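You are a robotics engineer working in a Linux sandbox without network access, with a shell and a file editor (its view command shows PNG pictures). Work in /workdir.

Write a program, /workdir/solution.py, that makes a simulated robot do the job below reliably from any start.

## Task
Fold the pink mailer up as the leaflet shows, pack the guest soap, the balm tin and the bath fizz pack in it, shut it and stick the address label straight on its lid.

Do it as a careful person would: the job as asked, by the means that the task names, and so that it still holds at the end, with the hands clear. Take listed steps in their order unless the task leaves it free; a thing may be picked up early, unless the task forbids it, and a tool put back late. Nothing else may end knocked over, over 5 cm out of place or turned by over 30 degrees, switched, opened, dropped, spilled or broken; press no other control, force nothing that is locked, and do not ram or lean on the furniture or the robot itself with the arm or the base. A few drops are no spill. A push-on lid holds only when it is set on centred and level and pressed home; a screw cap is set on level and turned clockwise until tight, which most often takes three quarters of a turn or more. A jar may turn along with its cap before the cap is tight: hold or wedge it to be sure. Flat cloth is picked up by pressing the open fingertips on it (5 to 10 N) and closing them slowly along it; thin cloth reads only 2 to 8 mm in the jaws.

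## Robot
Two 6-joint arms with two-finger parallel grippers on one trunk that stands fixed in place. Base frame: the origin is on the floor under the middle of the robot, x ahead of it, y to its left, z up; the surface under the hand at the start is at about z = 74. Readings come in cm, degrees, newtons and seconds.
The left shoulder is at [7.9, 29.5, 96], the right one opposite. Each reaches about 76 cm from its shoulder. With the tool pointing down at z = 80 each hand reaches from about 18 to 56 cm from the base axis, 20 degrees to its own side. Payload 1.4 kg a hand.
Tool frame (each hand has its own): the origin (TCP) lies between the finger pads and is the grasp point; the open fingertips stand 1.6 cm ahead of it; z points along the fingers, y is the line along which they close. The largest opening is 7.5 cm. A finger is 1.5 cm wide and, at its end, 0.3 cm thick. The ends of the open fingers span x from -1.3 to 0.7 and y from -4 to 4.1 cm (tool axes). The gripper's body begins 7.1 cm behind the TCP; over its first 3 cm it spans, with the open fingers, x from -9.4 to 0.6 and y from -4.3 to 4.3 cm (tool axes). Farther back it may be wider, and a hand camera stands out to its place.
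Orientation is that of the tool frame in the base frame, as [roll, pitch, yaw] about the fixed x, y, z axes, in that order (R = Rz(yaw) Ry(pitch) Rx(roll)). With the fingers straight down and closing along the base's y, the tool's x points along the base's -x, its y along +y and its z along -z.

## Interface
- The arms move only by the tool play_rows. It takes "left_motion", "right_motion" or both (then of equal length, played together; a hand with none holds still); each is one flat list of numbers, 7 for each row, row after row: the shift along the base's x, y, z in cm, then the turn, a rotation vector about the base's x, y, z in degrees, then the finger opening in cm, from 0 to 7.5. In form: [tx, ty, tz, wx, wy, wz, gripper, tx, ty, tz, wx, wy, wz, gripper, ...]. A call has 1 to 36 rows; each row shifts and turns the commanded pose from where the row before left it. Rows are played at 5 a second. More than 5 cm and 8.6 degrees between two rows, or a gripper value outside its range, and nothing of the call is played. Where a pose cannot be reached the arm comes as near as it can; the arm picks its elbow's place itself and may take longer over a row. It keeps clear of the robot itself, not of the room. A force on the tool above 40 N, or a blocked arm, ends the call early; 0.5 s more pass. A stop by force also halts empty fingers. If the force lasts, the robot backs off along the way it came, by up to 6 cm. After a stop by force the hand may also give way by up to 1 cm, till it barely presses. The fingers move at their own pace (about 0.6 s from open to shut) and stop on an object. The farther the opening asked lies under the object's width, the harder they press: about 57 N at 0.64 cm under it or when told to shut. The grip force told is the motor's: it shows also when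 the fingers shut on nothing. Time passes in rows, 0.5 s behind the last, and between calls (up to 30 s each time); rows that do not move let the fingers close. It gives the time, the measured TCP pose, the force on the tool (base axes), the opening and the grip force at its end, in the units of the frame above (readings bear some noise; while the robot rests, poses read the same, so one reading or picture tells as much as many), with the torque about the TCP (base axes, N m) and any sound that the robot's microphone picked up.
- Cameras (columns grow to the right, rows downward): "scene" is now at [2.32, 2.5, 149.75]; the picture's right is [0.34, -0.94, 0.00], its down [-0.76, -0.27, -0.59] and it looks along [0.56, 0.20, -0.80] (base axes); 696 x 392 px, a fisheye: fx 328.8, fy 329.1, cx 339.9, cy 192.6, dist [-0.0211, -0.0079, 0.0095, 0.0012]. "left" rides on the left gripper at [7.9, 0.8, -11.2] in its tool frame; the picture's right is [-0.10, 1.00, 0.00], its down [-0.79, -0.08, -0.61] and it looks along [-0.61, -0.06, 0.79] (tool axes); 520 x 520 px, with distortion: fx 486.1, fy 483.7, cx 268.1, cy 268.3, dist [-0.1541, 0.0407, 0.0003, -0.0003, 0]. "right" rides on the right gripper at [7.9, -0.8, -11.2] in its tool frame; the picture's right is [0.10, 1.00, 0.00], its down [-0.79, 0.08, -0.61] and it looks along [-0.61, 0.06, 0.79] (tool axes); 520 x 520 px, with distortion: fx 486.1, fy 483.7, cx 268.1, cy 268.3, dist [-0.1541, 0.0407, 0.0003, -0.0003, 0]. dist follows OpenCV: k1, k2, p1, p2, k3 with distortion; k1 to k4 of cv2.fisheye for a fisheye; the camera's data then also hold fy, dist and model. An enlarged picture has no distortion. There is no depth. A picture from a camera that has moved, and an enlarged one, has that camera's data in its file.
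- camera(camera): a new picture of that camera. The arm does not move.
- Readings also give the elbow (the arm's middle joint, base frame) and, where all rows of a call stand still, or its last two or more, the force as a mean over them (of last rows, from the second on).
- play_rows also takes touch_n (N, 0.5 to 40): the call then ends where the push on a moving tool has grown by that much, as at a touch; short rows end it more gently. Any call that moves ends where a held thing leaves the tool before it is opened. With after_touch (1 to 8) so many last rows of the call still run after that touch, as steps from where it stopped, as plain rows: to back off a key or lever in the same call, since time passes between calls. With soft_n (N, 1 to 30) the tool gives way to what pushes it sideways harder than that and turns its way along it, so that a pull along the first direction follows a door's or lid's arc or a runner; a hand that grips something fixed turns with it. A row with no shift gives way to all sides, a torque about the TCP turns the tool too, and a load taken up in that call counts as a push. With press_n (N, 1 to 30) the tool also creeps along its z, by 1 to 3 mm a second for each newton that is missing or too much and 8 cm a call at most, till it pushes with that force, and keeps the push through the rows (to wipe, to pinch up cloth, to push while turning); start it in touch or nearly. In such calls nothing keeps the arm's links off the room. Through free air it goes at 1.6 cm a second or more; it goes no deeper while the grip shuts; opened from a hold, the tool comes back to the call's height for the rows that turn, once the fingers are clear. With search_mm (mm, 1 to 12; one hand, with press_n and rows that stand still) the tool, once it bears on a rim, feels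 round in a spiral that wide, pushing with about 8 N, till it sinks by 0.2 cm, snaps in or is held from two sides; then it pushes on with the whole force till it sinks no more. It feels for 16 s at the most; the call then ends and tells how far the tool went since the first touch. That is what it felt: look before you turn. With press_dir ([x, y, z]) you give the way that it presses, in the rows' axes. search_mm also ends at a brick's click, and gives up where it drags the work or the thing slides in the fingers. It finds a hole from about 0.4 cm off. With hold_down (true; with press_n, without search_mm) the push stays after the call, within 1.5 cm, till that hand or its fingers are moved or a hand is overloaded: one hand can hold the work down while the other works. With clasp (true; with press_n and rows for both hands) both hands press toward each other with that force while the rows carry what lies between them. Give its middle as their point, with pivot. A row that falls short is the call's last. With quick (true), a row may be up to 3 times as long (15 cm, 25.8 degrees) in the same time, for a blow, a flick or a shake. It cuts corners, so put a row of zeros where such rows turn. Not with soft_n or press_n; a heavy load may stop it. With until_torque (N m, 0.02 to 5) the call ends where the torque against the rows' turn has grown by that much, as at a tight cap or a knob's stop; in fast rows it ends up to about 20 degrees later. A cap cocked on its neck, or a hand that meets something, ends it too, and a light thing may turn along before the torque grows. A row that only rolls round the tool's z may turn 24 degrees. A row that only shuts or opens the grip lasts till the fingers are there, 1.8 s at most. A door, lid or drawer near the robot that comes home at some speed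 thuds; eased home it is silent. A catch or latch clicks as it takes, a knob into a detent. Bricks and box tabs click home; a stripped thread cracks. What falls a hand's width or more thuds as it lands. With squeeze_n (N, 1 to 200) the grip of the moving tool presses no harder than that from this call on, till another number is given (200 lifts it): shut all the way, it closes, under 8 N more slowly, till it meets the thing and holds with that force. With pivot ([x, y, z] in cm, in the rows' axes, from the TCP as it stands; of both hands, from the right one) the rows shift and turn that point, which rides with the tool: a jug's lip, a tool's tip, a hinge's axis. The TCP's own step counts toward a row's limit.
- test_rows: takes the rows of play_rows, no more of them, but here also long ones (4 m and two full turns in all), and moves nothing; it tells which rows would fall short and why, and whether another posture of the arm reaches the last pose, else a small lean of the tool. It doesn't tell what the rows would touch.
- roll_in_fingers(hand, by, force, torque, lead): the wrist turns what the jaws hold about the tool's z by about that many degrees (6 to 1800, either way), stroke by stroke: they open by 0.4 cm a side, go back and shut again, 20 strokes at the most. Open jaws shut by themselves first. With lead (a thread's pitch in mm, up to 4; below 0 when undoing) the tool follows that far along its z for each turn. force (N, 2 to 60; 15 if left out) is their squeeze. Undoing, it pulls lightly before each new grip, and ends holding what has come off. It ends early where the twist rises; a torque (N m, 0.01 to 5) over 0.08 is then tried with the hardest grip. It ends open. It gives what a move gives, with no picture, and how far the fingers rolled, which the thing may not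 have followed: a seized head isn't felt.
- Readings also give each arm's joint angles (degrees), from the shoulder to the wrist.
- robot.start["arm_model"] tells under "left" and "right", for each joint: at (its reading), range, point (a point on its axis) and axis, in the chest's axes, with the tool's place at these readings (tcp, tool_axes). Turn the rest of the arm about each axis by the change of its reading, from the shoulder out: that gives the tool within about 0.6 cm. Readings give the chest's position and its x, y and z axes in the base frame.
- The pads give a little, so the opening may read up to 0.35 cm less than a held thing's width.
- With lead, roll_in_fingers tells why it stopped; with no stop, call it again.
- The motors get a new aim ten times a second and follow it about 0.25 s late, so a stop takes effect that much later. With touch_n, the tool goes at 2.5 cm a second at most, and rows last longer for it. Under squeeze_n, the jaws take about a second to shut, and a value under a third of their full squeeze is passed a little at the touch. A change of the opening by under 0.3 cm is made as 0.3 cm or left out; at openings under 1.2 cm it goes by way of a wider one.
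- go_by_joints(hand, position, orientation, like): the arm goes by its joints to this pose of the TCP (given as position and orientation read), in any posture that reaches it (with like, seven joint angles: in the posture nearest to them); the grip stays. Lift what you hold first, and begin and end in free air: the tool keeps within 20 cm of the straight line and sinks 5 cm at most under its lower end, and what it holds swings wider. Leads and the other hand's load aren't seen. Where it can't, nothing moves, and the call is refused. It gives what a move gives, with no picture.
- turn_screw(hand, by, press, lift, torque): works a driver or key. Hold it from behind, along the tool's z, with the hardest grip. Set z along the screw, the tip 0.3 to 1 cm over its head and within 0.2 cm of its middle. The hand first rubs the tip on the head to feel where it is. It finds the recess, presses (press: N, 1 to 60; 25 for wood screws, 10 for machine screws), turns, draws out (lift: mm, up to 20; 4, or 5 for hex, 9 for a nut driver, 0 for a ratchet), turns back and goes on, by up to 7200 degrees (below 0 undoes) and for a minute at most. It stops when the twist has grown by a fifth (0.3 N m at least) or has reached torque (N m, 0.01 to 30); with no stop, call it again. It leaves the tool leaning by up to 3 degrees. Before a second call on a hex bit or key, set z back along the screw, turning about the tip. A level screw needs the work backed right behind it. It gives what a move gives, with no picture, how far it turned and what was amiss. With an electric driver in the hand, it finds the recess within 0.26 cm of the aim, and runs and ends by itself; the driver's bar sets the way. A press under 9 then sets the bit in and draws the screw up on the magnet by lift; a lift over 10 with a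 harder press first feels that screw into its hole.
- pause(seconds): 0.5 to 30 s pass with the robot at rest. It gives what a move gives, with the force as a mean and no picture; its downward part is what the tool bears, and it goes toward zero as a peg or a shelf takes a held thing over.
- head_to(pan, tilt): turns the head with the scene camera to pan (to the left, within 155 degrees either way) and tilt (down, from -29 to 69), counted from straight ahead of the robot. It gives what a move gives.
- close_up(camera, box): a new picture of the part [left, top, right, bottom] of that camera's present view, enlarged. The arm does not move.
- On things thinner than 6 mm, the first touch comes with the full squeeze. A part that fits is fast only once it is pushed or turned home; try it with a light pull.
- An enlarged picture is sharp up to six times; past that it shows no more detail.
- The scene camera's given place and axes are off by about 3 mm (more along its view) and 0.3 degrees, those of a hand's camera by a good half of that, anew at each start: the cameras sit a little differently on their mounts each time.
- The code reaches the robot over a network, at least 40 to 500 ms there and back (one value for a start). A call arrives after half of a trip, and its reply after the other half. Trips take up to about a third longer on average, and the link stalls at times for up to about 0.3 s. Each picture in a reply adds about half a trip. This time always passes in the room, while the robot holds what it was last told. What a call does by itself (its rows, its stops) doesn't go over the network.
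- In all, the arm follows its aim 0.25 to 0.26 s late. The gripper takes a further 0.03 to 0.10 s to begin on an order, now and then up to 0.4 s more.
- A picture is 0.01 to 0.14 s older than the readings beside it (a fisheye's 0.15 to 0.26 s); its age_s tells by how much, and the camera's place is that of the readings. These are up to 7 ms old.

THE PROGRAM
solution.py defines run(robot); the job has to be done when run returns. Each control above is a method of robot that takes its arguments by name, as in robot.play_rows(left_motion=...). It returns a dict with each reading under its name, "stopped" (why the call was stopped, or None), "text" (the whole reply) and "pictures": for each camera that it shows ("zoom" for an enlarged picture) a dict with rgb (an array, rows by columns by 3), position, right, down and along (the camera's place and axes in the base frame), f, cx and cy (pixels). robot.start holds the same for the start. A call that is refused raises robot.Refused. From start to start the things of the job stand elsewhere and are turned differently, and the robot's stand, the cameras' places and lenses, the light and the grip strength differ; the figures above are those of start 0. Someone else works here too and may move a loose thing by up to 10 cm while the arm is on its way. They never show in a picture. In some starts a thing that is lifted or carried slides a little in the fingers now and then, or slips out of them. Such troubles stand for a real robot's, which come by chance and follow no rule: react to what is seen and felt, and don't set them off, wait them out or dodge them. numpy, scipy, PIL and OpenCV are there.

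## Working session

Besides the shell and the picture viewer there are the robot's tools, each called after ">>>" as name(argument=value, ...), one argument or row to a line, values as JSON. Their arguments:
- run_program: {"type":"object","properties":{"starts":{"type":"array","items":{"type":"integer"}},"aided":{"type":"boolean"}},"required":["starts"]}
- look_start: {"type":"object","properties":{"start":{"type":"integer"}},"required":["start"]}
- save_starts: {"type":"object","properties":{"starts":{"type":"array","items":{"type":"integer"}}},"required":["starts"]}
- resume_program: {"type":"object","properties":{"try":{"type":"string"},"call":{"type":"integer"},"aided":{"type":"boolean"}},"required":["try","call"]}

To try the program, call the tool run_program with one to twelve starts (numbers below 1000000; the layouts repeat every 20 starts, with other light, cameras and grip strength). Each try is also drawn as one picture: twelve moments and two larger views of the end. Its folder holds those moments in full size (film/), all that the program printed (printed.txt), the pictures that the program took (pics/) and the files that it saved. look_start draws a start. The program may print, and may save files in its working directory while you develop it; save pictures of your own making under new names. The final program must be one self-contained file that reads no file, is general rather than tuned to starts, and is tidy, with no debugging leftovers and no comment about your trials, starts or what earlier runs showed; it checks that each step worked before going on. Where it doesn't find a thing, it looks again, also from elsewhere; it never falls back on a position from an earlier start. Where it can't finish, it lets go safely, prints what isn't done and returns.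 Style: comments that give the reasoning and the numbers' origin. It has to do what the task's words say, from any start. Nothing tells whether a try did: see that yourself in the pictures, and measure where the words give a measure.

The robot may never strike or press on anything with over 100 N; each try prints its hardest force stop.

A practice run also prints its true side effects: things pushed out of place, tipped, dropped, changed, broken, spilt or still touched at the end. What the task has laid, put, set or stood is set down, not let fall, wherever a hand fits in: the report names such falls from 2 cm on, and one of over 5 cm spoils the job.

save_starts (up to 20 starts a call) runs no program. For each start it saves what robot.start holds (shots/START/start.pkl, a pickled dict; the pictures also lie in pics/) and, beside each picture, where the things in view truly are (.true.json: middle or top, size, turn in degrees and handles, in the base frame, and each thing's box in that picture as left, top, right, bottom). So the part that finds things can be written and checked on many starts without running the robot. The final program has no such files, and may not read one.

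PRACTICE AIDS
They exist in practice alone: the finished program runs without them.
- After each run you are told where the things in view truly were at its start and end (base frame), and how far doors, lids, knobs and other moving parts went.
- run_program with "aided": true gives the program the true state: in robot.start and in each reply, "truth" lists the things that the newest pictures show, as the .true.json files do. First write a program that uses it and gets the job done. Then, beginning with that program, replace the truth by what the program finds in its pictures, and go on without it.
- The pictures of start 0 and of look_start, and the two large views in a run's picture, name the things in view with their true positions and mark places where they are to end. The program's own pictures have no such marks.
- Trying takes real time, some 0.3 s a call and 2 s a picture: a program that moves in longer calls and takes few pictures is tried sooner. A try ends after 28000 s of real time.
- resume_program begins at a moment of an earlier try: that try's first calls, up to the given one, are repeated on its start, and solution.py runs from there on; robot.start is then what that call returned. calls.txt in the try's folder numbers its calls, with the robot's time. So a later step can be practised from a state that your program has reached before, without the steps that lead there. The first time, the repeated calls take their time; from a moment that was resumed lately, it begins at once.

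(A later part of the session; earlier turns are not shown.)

```bash
cd /workdir && ls && wc -l dev/*.py && cat dev/c_see.py
```

```text
B
D
L
P
PC
Q
S
build.sh
cal.pkl
data.py
dev
dev_bak_095
dev_bak_100
dev_bak_102
dev_bak_105
dev_bak_107
dev_bak_112
dev_bak_113
dev_bak_114
dev_bak_118
dev_bak_123
dev_bak_131
doc.py
dry.py
ed.py
final.sh
keep
light.py
mkck.py
mont.py
opt.py
pics
runs
shots
solution.py
solution_clean_1.py
solution_clean_2.py
start0
terr.py
tlook.py
tthing.py
   142 dev/a_kin.py
    97 dev/b_model.py
    58 dev/b_shape.py
   290 dev/c_see.py
   385 dev/d_move.py
   108 dev/d_watch.py
   661 dev/e_job.py
    55 dev/exp.py
   413 dev/f_plan.py
    18 dev/g_run.py
    17 dev/kin0.py
    20 dev/lib.py
    48 dev/t1.py
     9 dev/t10.py
    26 dev/t2.py
    16 dev/t3.py
    30 dev/t4.py
    11 dev/t5.py
     6 dev/t6.py
    15 dev/t7.py
    19 dev/t8.py
    17 dev/t9.py
    35 dev/x1.py
   128 dev/z_dev.py
  2624 total


# ---- Seeing ----------------------------------------------------------------------------------------------------------------------------------------


def pinkness(rgb):
    """The card lacks green, while the wood's green lies midway between its red and blue. Shade cancels out."""
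    return (rgb[..., 0] + rgb[..., 2] - 2 * rgb[..., 1]) / (rgb.sum(-1) + 30)


def flat_mask(scale, size, turn=0.0):
    """The flat blank seen from above: rows run along x, columns along y, the base's middle in the centre."""
    mask = np.zeros((size, size), np.uint8)
    for panel in PANELS.values():
        pts = np.array(panel[3]) @ rot(Z, turn)[:2, :2].T
        cv2.fillPoly(mask, [np.round(16 * (pts[:, ::-1] * scale + size // 2)).astype(np.int32)], 1, shift=4)
    return mask


def flat_outline():
    """Points 3 mm apart on the blank's outline and their outward normals, without those in its narrow slits."""
    scale, size = 40, 2400
    mask = flat_mask(scale, size)
    c = max(cv2.findContours(mask, cv2.RETR_EXTERNAL, cv2.CHAIN_APPROX_NONE)[0], key=len)[:, 0, ::-1].astype(float)
    t = np.roll(c, -5, 0) - np.roll(c, 5, 0)
    n = (np.c_[t[:, 1], -t[:, 0]] / (np.linalg.norm(t, axis=1)[:, None] + 1e-9))[::12]
    c = c[::12]
    free = mask[tuple((c + 0.6 * scale * n).astype(int).T)] == 0
    return np.c_[(c[free] - size // 2) / scale, np.full(free.sum(), CARD)], np.c_[n[free], np.zeros(free.sum())]


OUTLINE, OUTWARD = flat_outline()


def nudge(x):
    """The pose of a shift x[:3] and a turn x[3:6]."""
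    return pose(from_rotvec(x[3:6]), x[:3])


def level(x, y, z, yaw):
    """The pose of a thing that lies flat."""
    return pose(rot(Z, yaw), (x, y, z))


def apart(A, B):
    """How far two places differ: cm of shift, with three degrees of turn counted as one."""
    return np.linalg.norm(between(A, B) / (1, 1, 1, 3, 3, 3))


def within(frame, place, length, width):
    """Whether a place lies within that length and width of a frame's origin."""
    return bool((abs(apply(inv(frame), place[:3, 3])[:2]) < (length, width)).all())


def yaw_of(T):
    return np.degrees(np.arctan2(T[1, 0], T[0, 0]))


def search_blank(view, table):
    """The flat blank's place anywhere on the table, or None: its shape has to be pink, and a 2 cm band around it must not be."""
    scale, size = 2, 121
    x, y = np.meshgrid(np.arange(-20, 100, 1 / scale), np.arange(-70, 70, 1 / scale), indexing="ij")
    rgb = cv2.GaussianBlur(view.from_above(x, y, table), (0, 0), 0.8)
    p = pinkness(rgb)
    lit = rgb.mean(-1) > 90
    wood = np.percentile(p[lit & (x > 20) & (x < 65) & (abs(y) < 45)], 35)
    seen = ((p > wood + 0.05) & lit).astype(np.float32) - ((p < wood + 0.03) & lit)
    best = (-1,)
    for yaw in range(-180, 180, 3):
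        mask = flat_mask(scale, size, yaw)
        template = 1.5 * mask.astype(np.float32) - 0.5 * cv2.dilate(mask, np.ones((9, 9))).astype(np.float32)
        _, score, _, (col, row) = cv2.minMaxLoc(cv2.matchTemplate(seen, template, cv2.TM_CCORR))
        at = row + size // 2, col + size // 2
        best = max(best, (score / abs(template).sum(), x[at], y[at], table, yaw))
    return level(*best[1:]) if best[0] > 0.35 else None


class Sighting:
    """The flat blank's outline matched in one picture; blank is its pose in the camera's frame. The edge is sought across the outline within ever
    shorter reaches (pixels): first as a change of colour, at last as the sharpest step. Dark areas are the robot."""

    def __init__(self, view, blank, reaches):
        self.view, self.blank = view, blank
        rgb = view.rgb
        pink = cv2.GaussianBlur(rgb[..., 0] + rgb[..., 2] - 2 * rgb[..., 1], (0, 0), 1.2)
        box = np.ones((9, 9))
        dark = (rgb.mean(-1) < 0.5 * np.percentile(rgb.mean(-1), 80)).astype(np.uint8)
        hidden = cv2.dilate(cv2.morphologyEx(dark, cv2.MORPH_OPEN, box), box).astype(np.float32)
        x = np.zeros(6)
        for reach in reaches:
            p, along, out = (view.pixels(apply(self.blank, OUTLINE + 0.05 * d)) for d in (0, np.cross(Z, OUTWARD), OUTWARD))
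            n = (along - p)[:, ::-1] * (-1, 1)
            n *= (np.sign(((out - p) * n).sum(1)) / (np.linalg.norm(n, axis=1) + 1e-9))[:, None]
            steps = np.linspace(-reach, reach, max(41, 2 * reach + 1))
            line = p[:, None] + steps[:, None] * n[:, None]
            if reach > 5:
                edge = -np.gradient(view.sample(line, pink), steps, axis=1)
            else:
                slope = np.gradient(view.sample(line), steps, axis=1)
                edge = np.linalg.norm(slope, axis=-1) * (slope[..., 2] < 0)
            clear = view.inside(line, 4) & (view.sample(line, hidden) < 0.1)
            edge *= clear
            k = edge.argmax(1)
            visible = clear[:, len(steps) // 2]
            ok = (edge.max(1) > 3) & view.inside(p) & (k > 0) & (k < len(steps) - 1)
            self.points, self.normals, self.found = OUTLINE[ok], n[ok], line[ok, k[ok]]
            fit = least_squares(lambda x: np.r_[self.misfit(blank @ nudge(x)), x / (2, 2, 2, 4, 4, 4)], x, loss="cauchy", f_scale=reach / 6)
            x, self.blank = fit.x, blank @ nudge(fit.x)
        hits = (abs(self.misfit(self.blank)) < 1.5).sum()
        self.good = hits > 70 and hits > 0.7 * visible.sum()
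        self.information = fit.jac.T @ fit.jac
        around = view.pixels(apply(self.blank, OUTLINE + 1.5 * OUTWARD))
        self.wood = np.median(view.sample(around[None])[0, ok], axis=0) if ok.any() else None

    def misfit(self, blank):
        return ((self.view.pixels(apply(blank, self.points)) - self.found) * self.normals).sum(1)


def cut_edges(name):
    """The sides of a panel that are no creases, as strips of the card's thickness, and the ways they face."""
    corners = np.array([(u, v, 0) for u, v in PANELS[name][3]], float)
    creases = [((*pivot, 0), axis) for other, (parent, pivot, axis, _) in PANELS.items() if parent and name in (other, parent)]
    strips, facing = [], []
    for a, b in zip(corners, np.roll(corners, -1, 0)):
        if not any(abs(np.cross(np.array([a, b]) - pivot, axis)).max() < 0.25 for pivot, axis in creases):
            out = unit(np.cross(b - a, Z))
            strips.append(np.array([a, b, b, a]) + np.outer((1, 1, -1, -1), CARD / 2 * Z))
            facing.append(out * np.sign(out @ (a - corners.mean(0))))
    return corners, np.reshape(strips, (-1, 4, 3)), np.reshape(facing, (-1, 3))


SHAPES = {name: cut_edges(name) for name in PANELS}


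def fill(image, px, value):
    cv2.fillPoly(image, [np.round(16 * np.clip(px, -1e4, 1e4)).astype(np.int32)], value, shift=4)


def shadow(view, bodies):
    """The pixels that convex bodies cover."""
    mask = np.zeros(view.rgb.shape[:2], np.uint8)
    for body in bodies:
        fill(mask, cv2.convexHull(view.project(body).astype(np.float32)), 1)
    return mask


def climb(score, x, steps, rounds=4):
    """The nearest summit of a score, sought along one number after the other with ever shorter steps."""
    x, best = np.array(x, float), score(x)
    for scale in 0.5 ** np.arange(rounds):
        before = -np.inf
        while best > before:
            before = best
            for step in scale * np.r_[np.diag(steps), -np.diag(steps)]:
                while (trial := score(x + step)) > best:
                    x, best = x + step, trial
    return x, best


class Likeness:
    """How well a drawing of the mailer matches a picture. Its faces are pink; its cut edges show the flutes as a fine, hard pattern."""

    def __init__(self, view, wood, hiding):
        self.view = view.halved()
        grey, square = np.log(cv2.GaussianBlur(view.rgb[..., 1], (0, 0), 0.7) + 15), np.ones((7, 7))
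        rough = cv2.morphologyEx(grey, cv2.MORPH_CLOSE, square) - cv2.morphologyEx(grey, cv2.MORPH_OPEN, square)
        free = 1 - cv2.dilate(shadow(self.view, hiding), square)
        # The card's pinkness lies about 0.1 over the wood's, so the line between them is drawn at 0.05.
        pink = np.clip((pinkness(self.view.rgb) - pinkness(wood) - 0.05) / 0.03, -1, 1).astype(np.float32)
        closed = cv2.morphologyEx(pink, cv2.MORPH_CLOSE, square[:5, :5])
        self.face = pink * free
        self.edge = cv2.GaussianBlur(np.clip(halved(rough) / 0.2 - 0.4, 0, 3) + closed - pink - 1, (0, 0), 0.7) * free

    def drawing(self, box, angles):
        """1 on faces and 2 on cut edges; the higher panels cover the lower."""
        image = np.zeros(self.face.shape, np.uint8)
        poses, seen = panel_poses(angles), inv(self.view.T) @ box
        for name in sorted(PANELS, key=lambda name: apply(poses[name], SHAPES[name][0])[:, 2].mean()):
            (corners, strips, facing), T = SHAPES[name], seen @ poses[name]
            fill(image, self.view.pixels(apply(T, corners)), 1)
            for strip in self.view.pixels(apply(T, strips[facing @ unit(inv(T)[:3, 3]) > 0.55])):
                fill(image, strip, 2)
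        return image

    def score(self, box, angles):
        image = self.drawing(box, angles)
        return self.face[image == 1].sum() + self.edge[image == 2].sum()

    def share(self, box, angles):
        """The share of the drawn faces that is pink in the picture."""
        seen = self.face[self.drawing(box, angles) == 1]
        return (seen > 0).sum() / max(1, np.count_nonzero(seen))

    def placed(self, box, angles):
        """The best match anywhere in the picture; one that lies far from the expected place must be clearly better."""
        found = [box]
        for turn in range(-40, 41, 8):
            turned = box @ pose(rot(Z, turn))
            overlap = cv2.matchTemplate(np.pad(self.face, 90), (self.drawing(turned, angles) > 0).astype(np.float32), cv2.TM_CCORR)
            turned[:3, 3] = self.view.on_level(self.view.project(box[:3, 3]) + cv2.minMaxLoc(overlap)[3] - 90, box[2, 3])
            found.append(turned)
        return max(found, key=lambda place: self.score(place, angles) - 150 * min(8, apart(place, box)))

    def fit(self, box, angles, loose):
        """The mailer's place and the angles of the loose panels."""
        def state(x):
            return box @ level(x[0], x[1], 0, x[2]), angles | dict(zip(loose, x[3:] + coupling * x[0]))

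        def score(x):
            return self.score(*state(x)) - 0.5 * abs(x[3:] - expected).sum()

        # The upright lid (16 cm with its tuck) leans by 3.6 degrees against each cm of shift, so that its top edge keeps its match.
        expected, coupling = np.array([angles[name] for name in loose]), np.array([3.6 * (name == "lid") for name in loose])
        box, x = self.placed(box, angles), np.r_[0., 0, 0, expected]
        for _ in range(2):
            for k, name in enumerate(loose, 3):
                x = max([x] + [np.r_[x[:k], angle, x[k + 1:]] for angle in range(-60 * ("front ear" in name), 121, 2)], key=score)
            x, _ = climb(score, x, [0.4, 0.4, 2] + [4] * len(loose))
        return state(x)


LABEL, TIN, UPTURNED = "address label", "balm tin", "upturned tin"
# Length, width (across which they are gripped) and height, measured in enlarged pictures. Only the tin's lid is yellow.
GIFTS = {"guest soap": (4.0, 6.2, 2.2), "bath fizz pack": (7.8, 3.8, 2.4), TIN: (4.7, 4.7, 2.1)}
BODIES = {name: block((-a / 2, a / 2), (-b / 2, b / 2), (0, c)) for name, (a, b, c) in (GIFTS | {LABEL: (9, 6, 0)}).items()}
BODIES[TIN] = drum((0, 0, 0), (0, 0, 2.1), 2.35, 24)
COLOURED = BODIES | {TIN: drum((0, 0, 1.2), (0, 0, 2.1), 2.35, 24), UPTURNED: BODIES[TIN]}
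GLOSSY = {TIN: COLOURED[TIN][24:], UPTURNED: drum((0, 0, 0.9), (0, 0, 2.1), 2.35, 24)}
# In the label's frame: the label's first 2.7 cm jut out over the feeder's edge.
FEEDER = block((-1.8, 9.7), (-6, 6), (-7.5, 0))
BOARD = block((-11.5, 11.5), (-6, 6), (0, 0.8))


def colours(rgb, wood):
    """Masks of the colours that matter. Red and blue are taken against green, and all against the table's wood, which cancels the light's cast."""
    ratio = np.log((cv2.GaussianBlur(rgb, (0, 0), 1) + 8) / (wood + 8))
    red, blue, light = ratio[..., 0] - ratio[..., 1], ratio[..., 2] - ratio[..., 1], ratio.mean(-1)
    grey = (blue - red > 0.11) & (blue > 0.04) & (blue < 0.33) & (abs(red + 0.09) < 0.11)
    paper = light > np.maximum(-0.25, cv2.dilate(light, np.ones((len(light) // 4,) * 2)) - 0.3)
    yellow = (blue < -0.27) & (red < 0.2)
    return {"guest soap": (blue > 0.29) & (red > 0.03),
            "bath fizz pack": (red < -0.25) & (blue < 0.25) & (light > -1.6),
            TIN: yellow,
            UPTURNED: yellow | grey & (blue - red > 0.15),
            LABEL: grey & paper,
            "dark": (blue > 0) & (light < -0.4) | grey & ~paper,
            "clutter": (grey | (blue < -0.25)) & (light > -0.6) | (blue > 0.33) & (red < 0)}


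def candidates(view, wood, name, z):
    """Middles of the patches, seen from above at height z, that have a thing's colour and about its size; the likeliest first."""
    x, y = np.meshgrid(np.arange(15, 75, 0.25), np.arange(-65, 65, 0.25), indexing="ij")
    masks = colours(view.from_above(x, y, z), wood)
    mask = masks[name].astype(np.uint8)
    mask = cv2.morphologyEx(cv2.morphologyEx(mask, cv2.MORPH_OPEN, np.ones((3, 3))), cv2.MORPH_CLOSE, np.ones((15, 15)))
    _, _, stats, middles = cv2.connectedComponentsWithStats(mask)
    misfit = abs(np.log(stats[:, cv2.CC_STAT_AREA] / 16 / np.ptp(COLOURED[name][:, :2], axis=0).prod()))
    if name == LABEL:
        misfit += 1 - 3 * cv2.blur(masks["dark"].astype(np.float32), (60, 60))[tuple(middles[:, ::-1].astype(int).T)].clip(0, 0.4)
    return [level(15 + middles[k, 1] / 4, -65 + middles[k, 0] / 4, z, 0) for k in np.argsort(misfit)[:6] if misfit[k] < 1.1]


def match_thing(view, wood, name, guess, turns=(0,), near=False, hiding=()):
    """The place near guess where a thing's outline covers most of its colour, and that colour's share in it, less what spills over.
    White is part of the wrappers, so it counts a little for them. Only a near camera can also tell the distance."""
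    masks, free = colours(view.rgb, wood), shadow(view, hiding) == 0
    worth = np.select([masks[name], masks[LABEL]], [1, 0.3], -1).astype(np.float32)
    worth = cv2.morphologyEx(worth, cv2.MORPH_CLOSE, np.ones((9, 9))) * free
    body, ray = COLOURED[name], unit((guess - view.T)[:3, 3])
    across = unit(np.cross(ray, Z))
    axes = np.c_[across, np.cross(across, ray), ray] if near else guess[:3, :3] * (1, 1, 0)

    def place(x):
        return pose(p=axes @ x[:3]) @ guess @ pose(rot(Z, x[3]))

    def cover(body, x):
        return shadow(view, [apply(place(x), body)]) > 0

    def matt(x):
        """From near by, the tin's top mirrors the lamp or the dark hand: where it has no colour, it is left out."""
        return cover(body, x) > (cover(GLOSSY[name], x) & ~masks[name] if name in GLOSSY and near else False)

    def score(x):
        return worth[matt(x)].sum() - 30 * abs(x[:2]).sum() - 700 * x[2] ** 2

    x = max((climb(score, np.r_[0., 0, 0, turn], (0.5, 0.5, 0.5, 8), 5) for turn in turns), key=lambda found: found[1])[0]
    if name == LABEL and len(turns) > 1:
        x = max(x, x + (0, 0, 0, 180), key=lambda x: masks["dark"][cover(FEEDER, x)].sum())
    spill = masks[name][cover(body * (1.4, 1.4, 1), x) > cover(body, x)].sum()
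    return place(x), (masks[name][matt(x) & free].sum() - 1.5 * spill) / ((matt(x) & free).sum() + 100)
```

```bash
cd /workdir && cat dev/d_watch.py && cat dev/a_kin.py | sed -n 1,142p && cat data.py && cat light.py && ls keep/62 && ls runs | tail -30
```

```text
# ---- Keeping track ---------------------------------------------------------------------------------------------------------------------------------

# After a try at shutting: untouched, with the tuck creased, sprung half open, shut.
LID_STATES = [{"lid": lid, "tuck": tuck} for lid, tuck in ((0, 0), (0, 68), (50, 75), (90, 89))]


class Watch(Rig):
    """Keeps track of the mailer (box, angles), of the things to handle (places) and of all that is in the way (things)."""

    def hiding(self):
        """The robot's bodies that may hide things from the head."""
        return [part for arm in self.arm.values() for part in arm.parts] + TRUNK[:1]

    def look(self, *loose, behind=()):
        """Find the mailer anew, with the angles of the loose panels, also where it is partly behind some bodies. Gives how far it is from where it
        was expected. A far jump has to be confirmed by a second picture; the third is a wide one."""
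        expected, guesses = self.box, LID_STATES if "tuck" in loose else [{}]
        if len(self.rolled) == 2 and self.angles["lid"] < 45 and "lid" not in loose:
            loose = "lid", *loose
        for radius in (21, 21, 40, 21):
            likeness = Likeness(self.zoom(apply(self.box, (4, 0, 3)), radius), self.wood["scene"], [*self.hiding(), *behind])
            fits = [likeness.fit(self.box, self.angles | guess, loose) for guess in guesses]
            before, (self.box, angles) = self.box, max(fits, key=lambda fit: likeness.score(*fit))
            if radius < 30 and apart(before, self.box) < 6 and likeness.share(self.box, angles) > 0.6:
                self.angles = angles
                return apart(expected, self.box)
        raise Failed("the mailer is not to be seen")

    def approach(self, hand, *path):
        """Bring a hand near the mailer. Unless the other one holds it, someone may have moved it meanwhile."""
        self.go(hand, TRAVEL, *path, rest=0)
        if self.arm[OTHER[hand]].goal[2, 3] > self.table + 20 and self.look() > 1.5:
            raise Failed("the mailer has been moved")

    def support(self, name, place):
        """The height of what a thing lies on at that place: feeder, board, table or the mailer's base."""
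        if name == LABEL:
            return self.table + 7.5
        if self.board is None or within(self.board, place, 11.5, 6):
            return self.table + 0.8
        return self.table + CARD * within(self.box, place, 5.6, 8.8)

    def note(self, name, place):
        self.places[name] = place
        self.things["feeder" if name == LABEL else name] = apply(place, FEEDER if name == LABEL else BODIES[name])
        return place

    def find(self, name):
        """Look for a thing where it was last, then all over the table, then with the head turned. After a fall the tin may show its bare bottom."""
        def guesses():
            if name in self.places:
                yield from product([self.places[name]], guises)
            height = self.table + (7.5 if name == LABEL else 0.8) + 0.7 * BODIES[name][:, 2].max()
            for head, guise in product(((0, 58), (25, 52), (-25, 52), (0, 67), (0, 58)), guises):
                yield from product(candidates(self.overview(*head), self.wood["scene"], guise, height), [guise])

        guises = (TIN, UPTURNED) if name == TIN and name in self.places else (name,)
        for guess, guise in guesses():
            view = self.zoom(guess[:3, 3], 9)
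            guess = level(*guess[:2, 3], self.support(name, guess), yaw_of(guess))
            place, share = match_thing(view, self.wood["scene"], guise, guess, (0, 60, 120), hiding=self.hiding())
            if share > {LABEL: 0.65, UPTURNED: 0.55}.get(guise, 0.35):
                self.guise[name] = guise
                return self.note(name, place)
        raise Failed(f"the {name} is not to be seen")

    def seen_at(self, camera, name, expected):
        """Where a camera sees a thing near its expected place, if it does. What the hand's own camera sees is free of the arm's errors."""
        wood, guise = self.wood[camera], self.guise[name]
        if camera == "scene":
            place, share = match_thing(self.zoom(expected[:3, 3], 9), wood, guise, expected, hiding=self.hiding())
        else:
            view = self.hand_view(camera)
            nearer = [apply(self.places[gift], BODIES[gift]) for gift in GIFTS
                      if gift != name and 3 < (inv(view.T) @ self.places[gift])[2, 3] < (inv(view.T) @ expected)[2, 3] - 1]
            place, share = match_thing(view, wood, guise, expected, near=True, hiding=self.arm[camera].parts[:4] + nearer)
        if share > 0.35 and np.linalg.norm((place - expected)[:3, 3] / (3, 3, 1.2)) < 1:
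            return pose(expected[:3, :3], place[:3, 3]) if name == TIN else place

    def confirm(self, camera, name, expected):
        place = self.seen_at(camera, name, expected)
        if place is None:
            raise Failed(f"the {name} is not where it should be")
        return place

    def survey(self):
        """Find the gifts, their board, the label and the clutter."""
        soap, fizz, tin, _ = (self.find(name)[:3, 3] for name in BODIES)
        # The gifts lie in a row along the board's middle.
        self.board = level(*np.median([soap, fizz, tin], axis=0)[:2], self.table, np.degrees(np.arctan2(*(soap - fizz)[1::-1])))
        self.things["board"] = apply(self.board, BOARD)
        self.find_clutter()

    def find_clutter(self):
        """Find, in strips of 4 cm, the near edge of whatever stands at the back of the table. Behind it a slope is fenced off that covers both a heap
        of cloth and the leaning leaflet."""
        x, y = np.meshgrid(np.arange(40, 85, 0.5), np.arange(-42, 58, 0.5), indexing="ij")
        self.things = {name: body for name, body in self.things.items() if not name.startswith("clutter")}
        view = self.zoom((55, 0, self.table), 58)
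        known = cv2.dilate(shadow(view, self.things.values()), np.ones((17, 17)))
        clutter = (colours(view.rgb, self.wood["scene"])["clutter"] > known).astype(np.uint8)
        clutter = cv2.morphologyEx(view.from_above(x, y, self.table, clutter), cv2.MORPH_OPEN, np.ones((3, 3)))
        for k in range(0, x.shape[1], 8):
            if (rows := np.flatnonzero(clutter[:, k:k + 8].any(1))).size:
                self.things[f"clutter {k}"] = np.array([(x[rows[0], 0] + back, y[0, k] + left, self.table + up)
                                                        for back, up in ((0, 0), (0, 2), (3, 7), (16, 27), (20, 0)) for left in (0, 4)])
"""Fold the pink mailer, pack the three gifts, shut it and stick the address label on.

The order is the leaflet's: back and front wall with their ears, side walls rolled over the ears till their tabs click,
gifts, the lid's wings and tuck, lid, label.

Three things shape the program:
- The arms are soft and their readings are some degrees off. So the flat blank first serves to calibrate arms and cameras,
  and every move carries the force that it is to exert, which is turned into an offset of the joints' aim.
- Creases spring back to about half of the angle that they were bent to. So flaps are bent far past square, and then stand by themselves.
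- Things slip or get moved. So a model of the mailer is matched to a picture after each step, and a step is repeated till it is seen to be done.

Units are cm, degrees, newtons and seconds. The mailer's frame lies under the middle of its base: u toward the back wall, v to the left, z up.
"""
import copy
import re
from functools import partial
from itertools import product

import cv2
import numpy as np
from scipy.optimize import least_squares
from scipy.spatial.transform import Rotation as Rot

HANDS = ("left", "right")
SIDE = {"left": 1, "right": -1}
OTHER = {"left": "right", "right": "left"}
X, Y, Z = np.eye(3)


# ---- Poses and arm kinematics ----------------------------------------------------------------------------------------------------------------------


def unit(v):
    v = np.asarray(v, float)
    return v / np.linalg.norm(v)


def rot(axis, deg):
    return cv2.Rodrigues(unit(axis) * np.radians(deg))[0]


def rotvec(R):
    """Rotation vector of R in degrees."""
    return Rot.from_matrix(R).as_rotvec(degrees=True)


def from_rotvec(w):
    return cv2.Rodrigues(np.radians(np.asarray(w, float)))[0]


def pose(R=None, p=(0, 0, 0)):
    T = np.eye(4)
    if R is not None:
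        T[:3, :3] = R
    T[:3, 3] = p
    return T


def inv(T):
    return pose(T[:3, :3].T, -T[:3, :3].T @ T[:3, 3])


def apply(T, pts):
    return np.asarray(pts, float) @ T[:3, :3].T + T[:3, 3]


def about(point, axis, deg):
    """The turn about an axis through a point."""
    R = rot(axis, deg)
    return pose(R, np.asarray(point) - R @ point)


# Link lengths and joint ranges are those of the robot's arm model, without its fixed third joint.
UPPER, FORE, FORE_BEND, WRIST = 26.4, np.hypot(24.5, 6.0), np.degrees(np.arctan2(6.0, 24.5)), 7.4
TOOL_HOME = np.array([[0., 0, 1], [0, 1, 0], [-1, 0, 0]])
TCP_FROM_WRIST = np.array([4.4, 0, 16.63])
LOW = np.array([-140., -88, 2, -88, -88, -118])
HIGH = np.array([140., 118, 175, 88, 88, 118])


def links(hand, q):
    """Frames at the shoulder, elbow, wrist pitch, wrist centre and TCP."""
    T1 = pose(rot(Z, q[0]), (6, 30 * SIDE[hand], 96)) @ pose(rot(Y, q[1]), (2, 0, 0))
    T2 = T1 @ pose(rot(Y, q[2] - 90), (0, 0, UPPER))
    T3 = T2 @ pose(rot(Y, q[3]), (24.5, 0, 6))
    T4 = T3 @ pose(rot(Z, q[4]) @ rot(X, q[5]) @ TOOL_HOME, (WRIST, 0, 0))
    return T1, T2, T3, T4, T4 @ pose(p=TCP_FROM_WRIST)


def fk(hand, q):
    return links(hand, q)[-1]


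def ik(hand, T):
    """Joint angles for a TCP pose and the margin (degrees) to the nearest limit; below 0 it is out of reach."""
    R = T[:3, :3]
    w = T[:3, 3] - R @ TCP_FROM_WRIST - (6, 30 * SIDE[hand], 96)
    q1 = np.degrees(np.arctan2(w[1], w[0]))
    M = rot(Z, -q1) @ R @ TOOL_HOME.T
    pitch = np.arctan2(-M[2, 0], M[0, 0])
    if pitch < -np.pi / 2:
        pitch += 2 * np.pi
    q5 = np.degrees(np.arcsin(np.clip(M[1, 0], -1, 1)))
    q6 = np.degrees(np.arctan2(-M[1, 2], M[1, 1]))
    r, h = np.hypot(w[0], w[1]) - 2 - WRIST * np.cos(pitch), w[2] + WRIST * np.sin(pitch)
    d = np.hypot(r, h)
    bend = np.degrees(np.arccos(np.clip((d * d - UPPER ** 2 - FORE ** 2) / (2 * UPPER * FORE), -1, 1)))
    q2 = np.degrees(np.arctan2(r, h) - np.arccos(np.clip((d * d + UPPER ** 2 - FORE ** 2) / (2 * UPPER * d), -1, 1)))
    q3 = bend + FORE_BEND
    q = np.array([q1, q2, q3, np.degrees(pitch) - q2 - q3 + 90, q5, q6])
    return q, min((q - LOW).min(), (HIGH - q).min(), 5 * (UPPER + FORE - 0.5 - d))


def reachable(hand, T):
    """T, or else what becomes of it when the joints stay within their limits."""
    return fk(hand, np.clip(ik(hand, T)[0], LOW + 1.5, HIGH - 1.5))


def read_pose(hand, reply):
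    return pose(Rot.from_euler("xyz", reply[hand + "_orientation"], degrees=True).as_matrix(), reply[hand + "_position"])


def between(A, B):
    """The shift and the turn, in the base's axes, that lead from A to B."""
    return np.r_[B[:3, 3] - A[:3, 3], rotvec(B[:3, :3] @ A[:3, :3].T)]


def blend(A, B, t):
    return pose(from_rotvec(t * rotvec(B[:3, :3] @ A[:3, :3].T)) @ A[:3, :3], (1 - t) * A[:3, 3] + t * B[:3, 3])


def aim(heading, tilt, roll=0):
    """Tool axes: the fingers point down, leaning by tilt toward heading; at roll 0 the camera is on the near side."""
    return rot(Z, heading) @ rot(Y, -tilt) @ rot(Z, roll) @ np.diag([-1., 1, -1])


def jacobian(hand, q, point):
    """Shift (m) of a point of the tool and the tool's turn, for each radian of each joint."""
    T1, T2, T3, T4, T = links(hand, q)
    axes = [Z, T1[:3, 1], T2[:3, 1], T3[:3, 1], T3[:3, 2], T4[:3, 2]]
    origins = [np.array([6, 30 * SIDE[hand], 96])] + [F[:3, 3] for F in (T1, T2, T3, T4, T4)]
    return np.array([np.r_[np.cross(a, apply(T, point) - o) / 100, a] for a, o in zip(axes, origins)]).T
"""offline data: exec(open('data.py').read())"""
import sys,glob
_argv=sys.argv; sys.argv=['x']; exec(open('/workdir/dry.py').read().split("if __name__")[0]); sys.argv=_argv
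from PIL import Image, ImageDraw
def load_view(f):
    d=json.load(open(f[:-4]+'.json')); d['rgb']=np.array(Image.open(f).convert('RGB')); return View(d)
def pname(n): return n[12:].replace(' wall','').replace('lid wing','wing').replace(' flap','')
def looks(run):
    """(picture, job with arms, true box, true angles, fresh angle names) for each look of a run"""
    d=f'/workdir/runs/{run}'
    j=Dry(R0); j.load(sorted(glob.glob(d+'/ck_*.pkl'),key=os.path.getmtime)[-1])
    arms=[]
    with open(d+'/arms.pkl','rb') as f:
        try:
            while 1: arms.append(pickle.load(f))
        except EOFError: pass
    tr={n:t for n,p,t in map(json.loads,open(d+'/truths.jsonl'))}
    LONG={v:pname('pink mailer '+k) for k,v in SHORT.items()}
    for l in open(d+'/log.txt'):
        m=re.match(r'(\d+) @\S* (\d+) ',l)
        if not m: continue
        n=int(m[1]); t={x['name']:x for x in tr.get(n) or []}
        a=[x for x in arms if x[0]<n]
        if 'pink mailer' not in t or not a: continue
        for h in HANDS: j.arm[h].__dict__.update(a[-1][1][h])
        ang=dict.fromkeys(PANELS,0.)
        for k,v in re.findall(r'(tuck flap|\w+)[=~](-?\d+)',l): ang[LONG.get(k,'tuck')]=float(v)
        fresh=[pname(k) for k,x in t.items() if 'now' in x]
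        ang|={pname(k):x['now'] for k,x in t.items() if 'now' in x}
        v=load_view(glob.glob(f'{d}/pics/{m[2]}_zoom.png')[0]); v.T=v.T@j.scene_mount
        b=t['pink mailer']; j.truth=t
        yield m[2],v,j,level(*b['centre'][:2],j.table,b['yaw']+90),ang,fresh
def sheet(ims,cols,w,out='/workdir/pics/m.png'):
    ims=[Image.fromarray(np.clip(i,0,255).astype(np.uint8)).convert('RGB') for i in ims]
    h=int(w*ims[0].size[1]/ims[0].size[0]); o=Image.new('RGB',(cols*w,-(-len(ims)//cols)*h))
    for k,i in enumerate(ims): o.paste(i.resize((w,h),Image.LANCZOS),(k%cols*w,k//cols*h))
    o.save(out)
def at_call(run,n,ck=None):
    """job (arms as at call n) and the view taken by call n, and its truth"""
    d=f'/workdir/runs/{run}'; j=Dry(R0)
    cks=[(pickle.load(open(f,'rb'))['ncall'],f) for f in glob.glob(d+'/ck_*.pkl')]; j.load(max(c for c in cks if c[0]<=n)[1])
    with open(d+'/arms.pkl','rb') as f:
        try:
            while (x:=pickle.load(f))[0]<n:
                for h in HANDS: j.arm[h].__dict__.update(x[1][h])
                j.box=x[2]
        except EOFError: pass
    _,p,t=[x for x in map(json.loads,open(d+'/truths.jsonl')) if x[0]==n][0]
    v=load_view(f'{d}/pics/{p}'); cam=p[4:-4]
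    if cam in HANDS: a=j.arm[cam]; v.T=a.now@inv(a.read)@v.T@a.mount
    else: v.T=v.T@j.scene_mount
    return j,v,{x['name']:x for x in t or []}
def outline(im,v,pts,c=(255,0,0)):
    cv2.polylines(im,[cv2.convexHull(v.project(pts).astype(np.float32)).astype(np.int32)],True,c,1); return im
def arms(run):
    out={}
    with open(f'/workdir/runs/{run}/arms.pkl','rb') as f:
        try:
            while 1: x=pickle.load(f); out[x[0]]=x
        except EOFError: pass
    return out

def seen(pattern,kind=None):
    """records of perception calls"""
    for f in sorted(glob.glob(f'/workdir/runs/{pattern}/seen.pkl')):
        with open(f,'rb') as h:
            while 1:
                try: d=pickle.load(h)
                except EOFError: break
                if kind and d['kind']!=kind: continue
                v=View.__new__(View); v.__dict__.update(d['view']); v.rgb=cv2.imdecode(d['jpg'],1)[...,::-1].astype(np.float32)
                d['view']=v; d['run']=f.split('/')[-2]
                m=d['truth'].get('pink mailer')
                if m: d['tbox']=level(*m['centre'][:2],d['table'],m['yaw']+90); d['tang']=dict.fromkeys(PANELS,0.)|{pname(k):x['now'] for k,x in d['truth'].items() if 'now' in x}
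                yield __import__('types').SimpleNamespace(**d)
"""exposure statistics over the saved starts"""
exec(open('/workdir/data.py').read())
rows=[]
for d in sorted(glob.glob('shots/*'),key=lambda d:int(d[6:])):
    s=int(d[6:]); t=truth_of(s).get('pink mailer') or truth_of(s%20)['pink mailer']; box=level(*t['centre'][:2],74,t['yaw']+90)
    st=pickle.load(open(d+'/start.pkl','rb'))
    for cam in ('scene','left','right'):
        v=View(st['pictures'][cam]); out=[]
        for k in (-2,2.5):
            px=v.project(apply(box,OUTLINE+k*OUTWARD)); c=v.sample(px[None])[0][v.inside(px)]
            c=c[(c.mean(1)>.6*np.percentile(c.mean(1),90))&(c[:,0]>=c[:,2])] if len(c) else c
            out.append(np.median(c,0) if len(c)>25 else None)
        if all(o is not None for o in out): rows.append((cam,s,*out))
pickle.dump(rows,open('/tmp/light.pkl','wb'))
for cams in (('scene',),('left','right')):
    R=sorted([r for r in rows if r[0] in cams],key=lambda r:r[2][1]+r[3][1]); print(cams,len(R),np.percentile([r[3][1] for r in R],(5,25,50,75,90,95)))
    for cam,s,a,b in R[:3]+R[-9:]: print(cam[0],s,a.round().astype(int),b.round().astype(int),round(float(pinkness(a)-pinkness(b)),3))
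000_left.json
000_left.png
000_right.json
000_right.png
000_scene.json
000_scene.png
005_scene.json
005_scene.png
008_scene.json
008_scene.png
011_scene.json
011_scene.png
014_scene.json
014_scene.png
017_scene.json
017_scene.png
020_scene.json
020_scene.png
023_scene.json
023_scene.png
026_scene.json
026_scene.png
029_scene.json
029_scene.png
032_scene.json
032_scene.png
035_scene.json
035_scene.png
038_scene.json
038_scene.png
128_start47
129_start31
130_start31
131_start31
132_start50
132_start51
132_start52
132_start53
132_start54
132_start55
132_start56
132_start57
132_start58
132_start59
133_start50
133_start55
133_start56
133_start57
134_start60
134_start61
134_start62
134_start63
134_start64
134_start65
134_start66
134_start67
134_start68
134_start69
134_start72
134_start74
```

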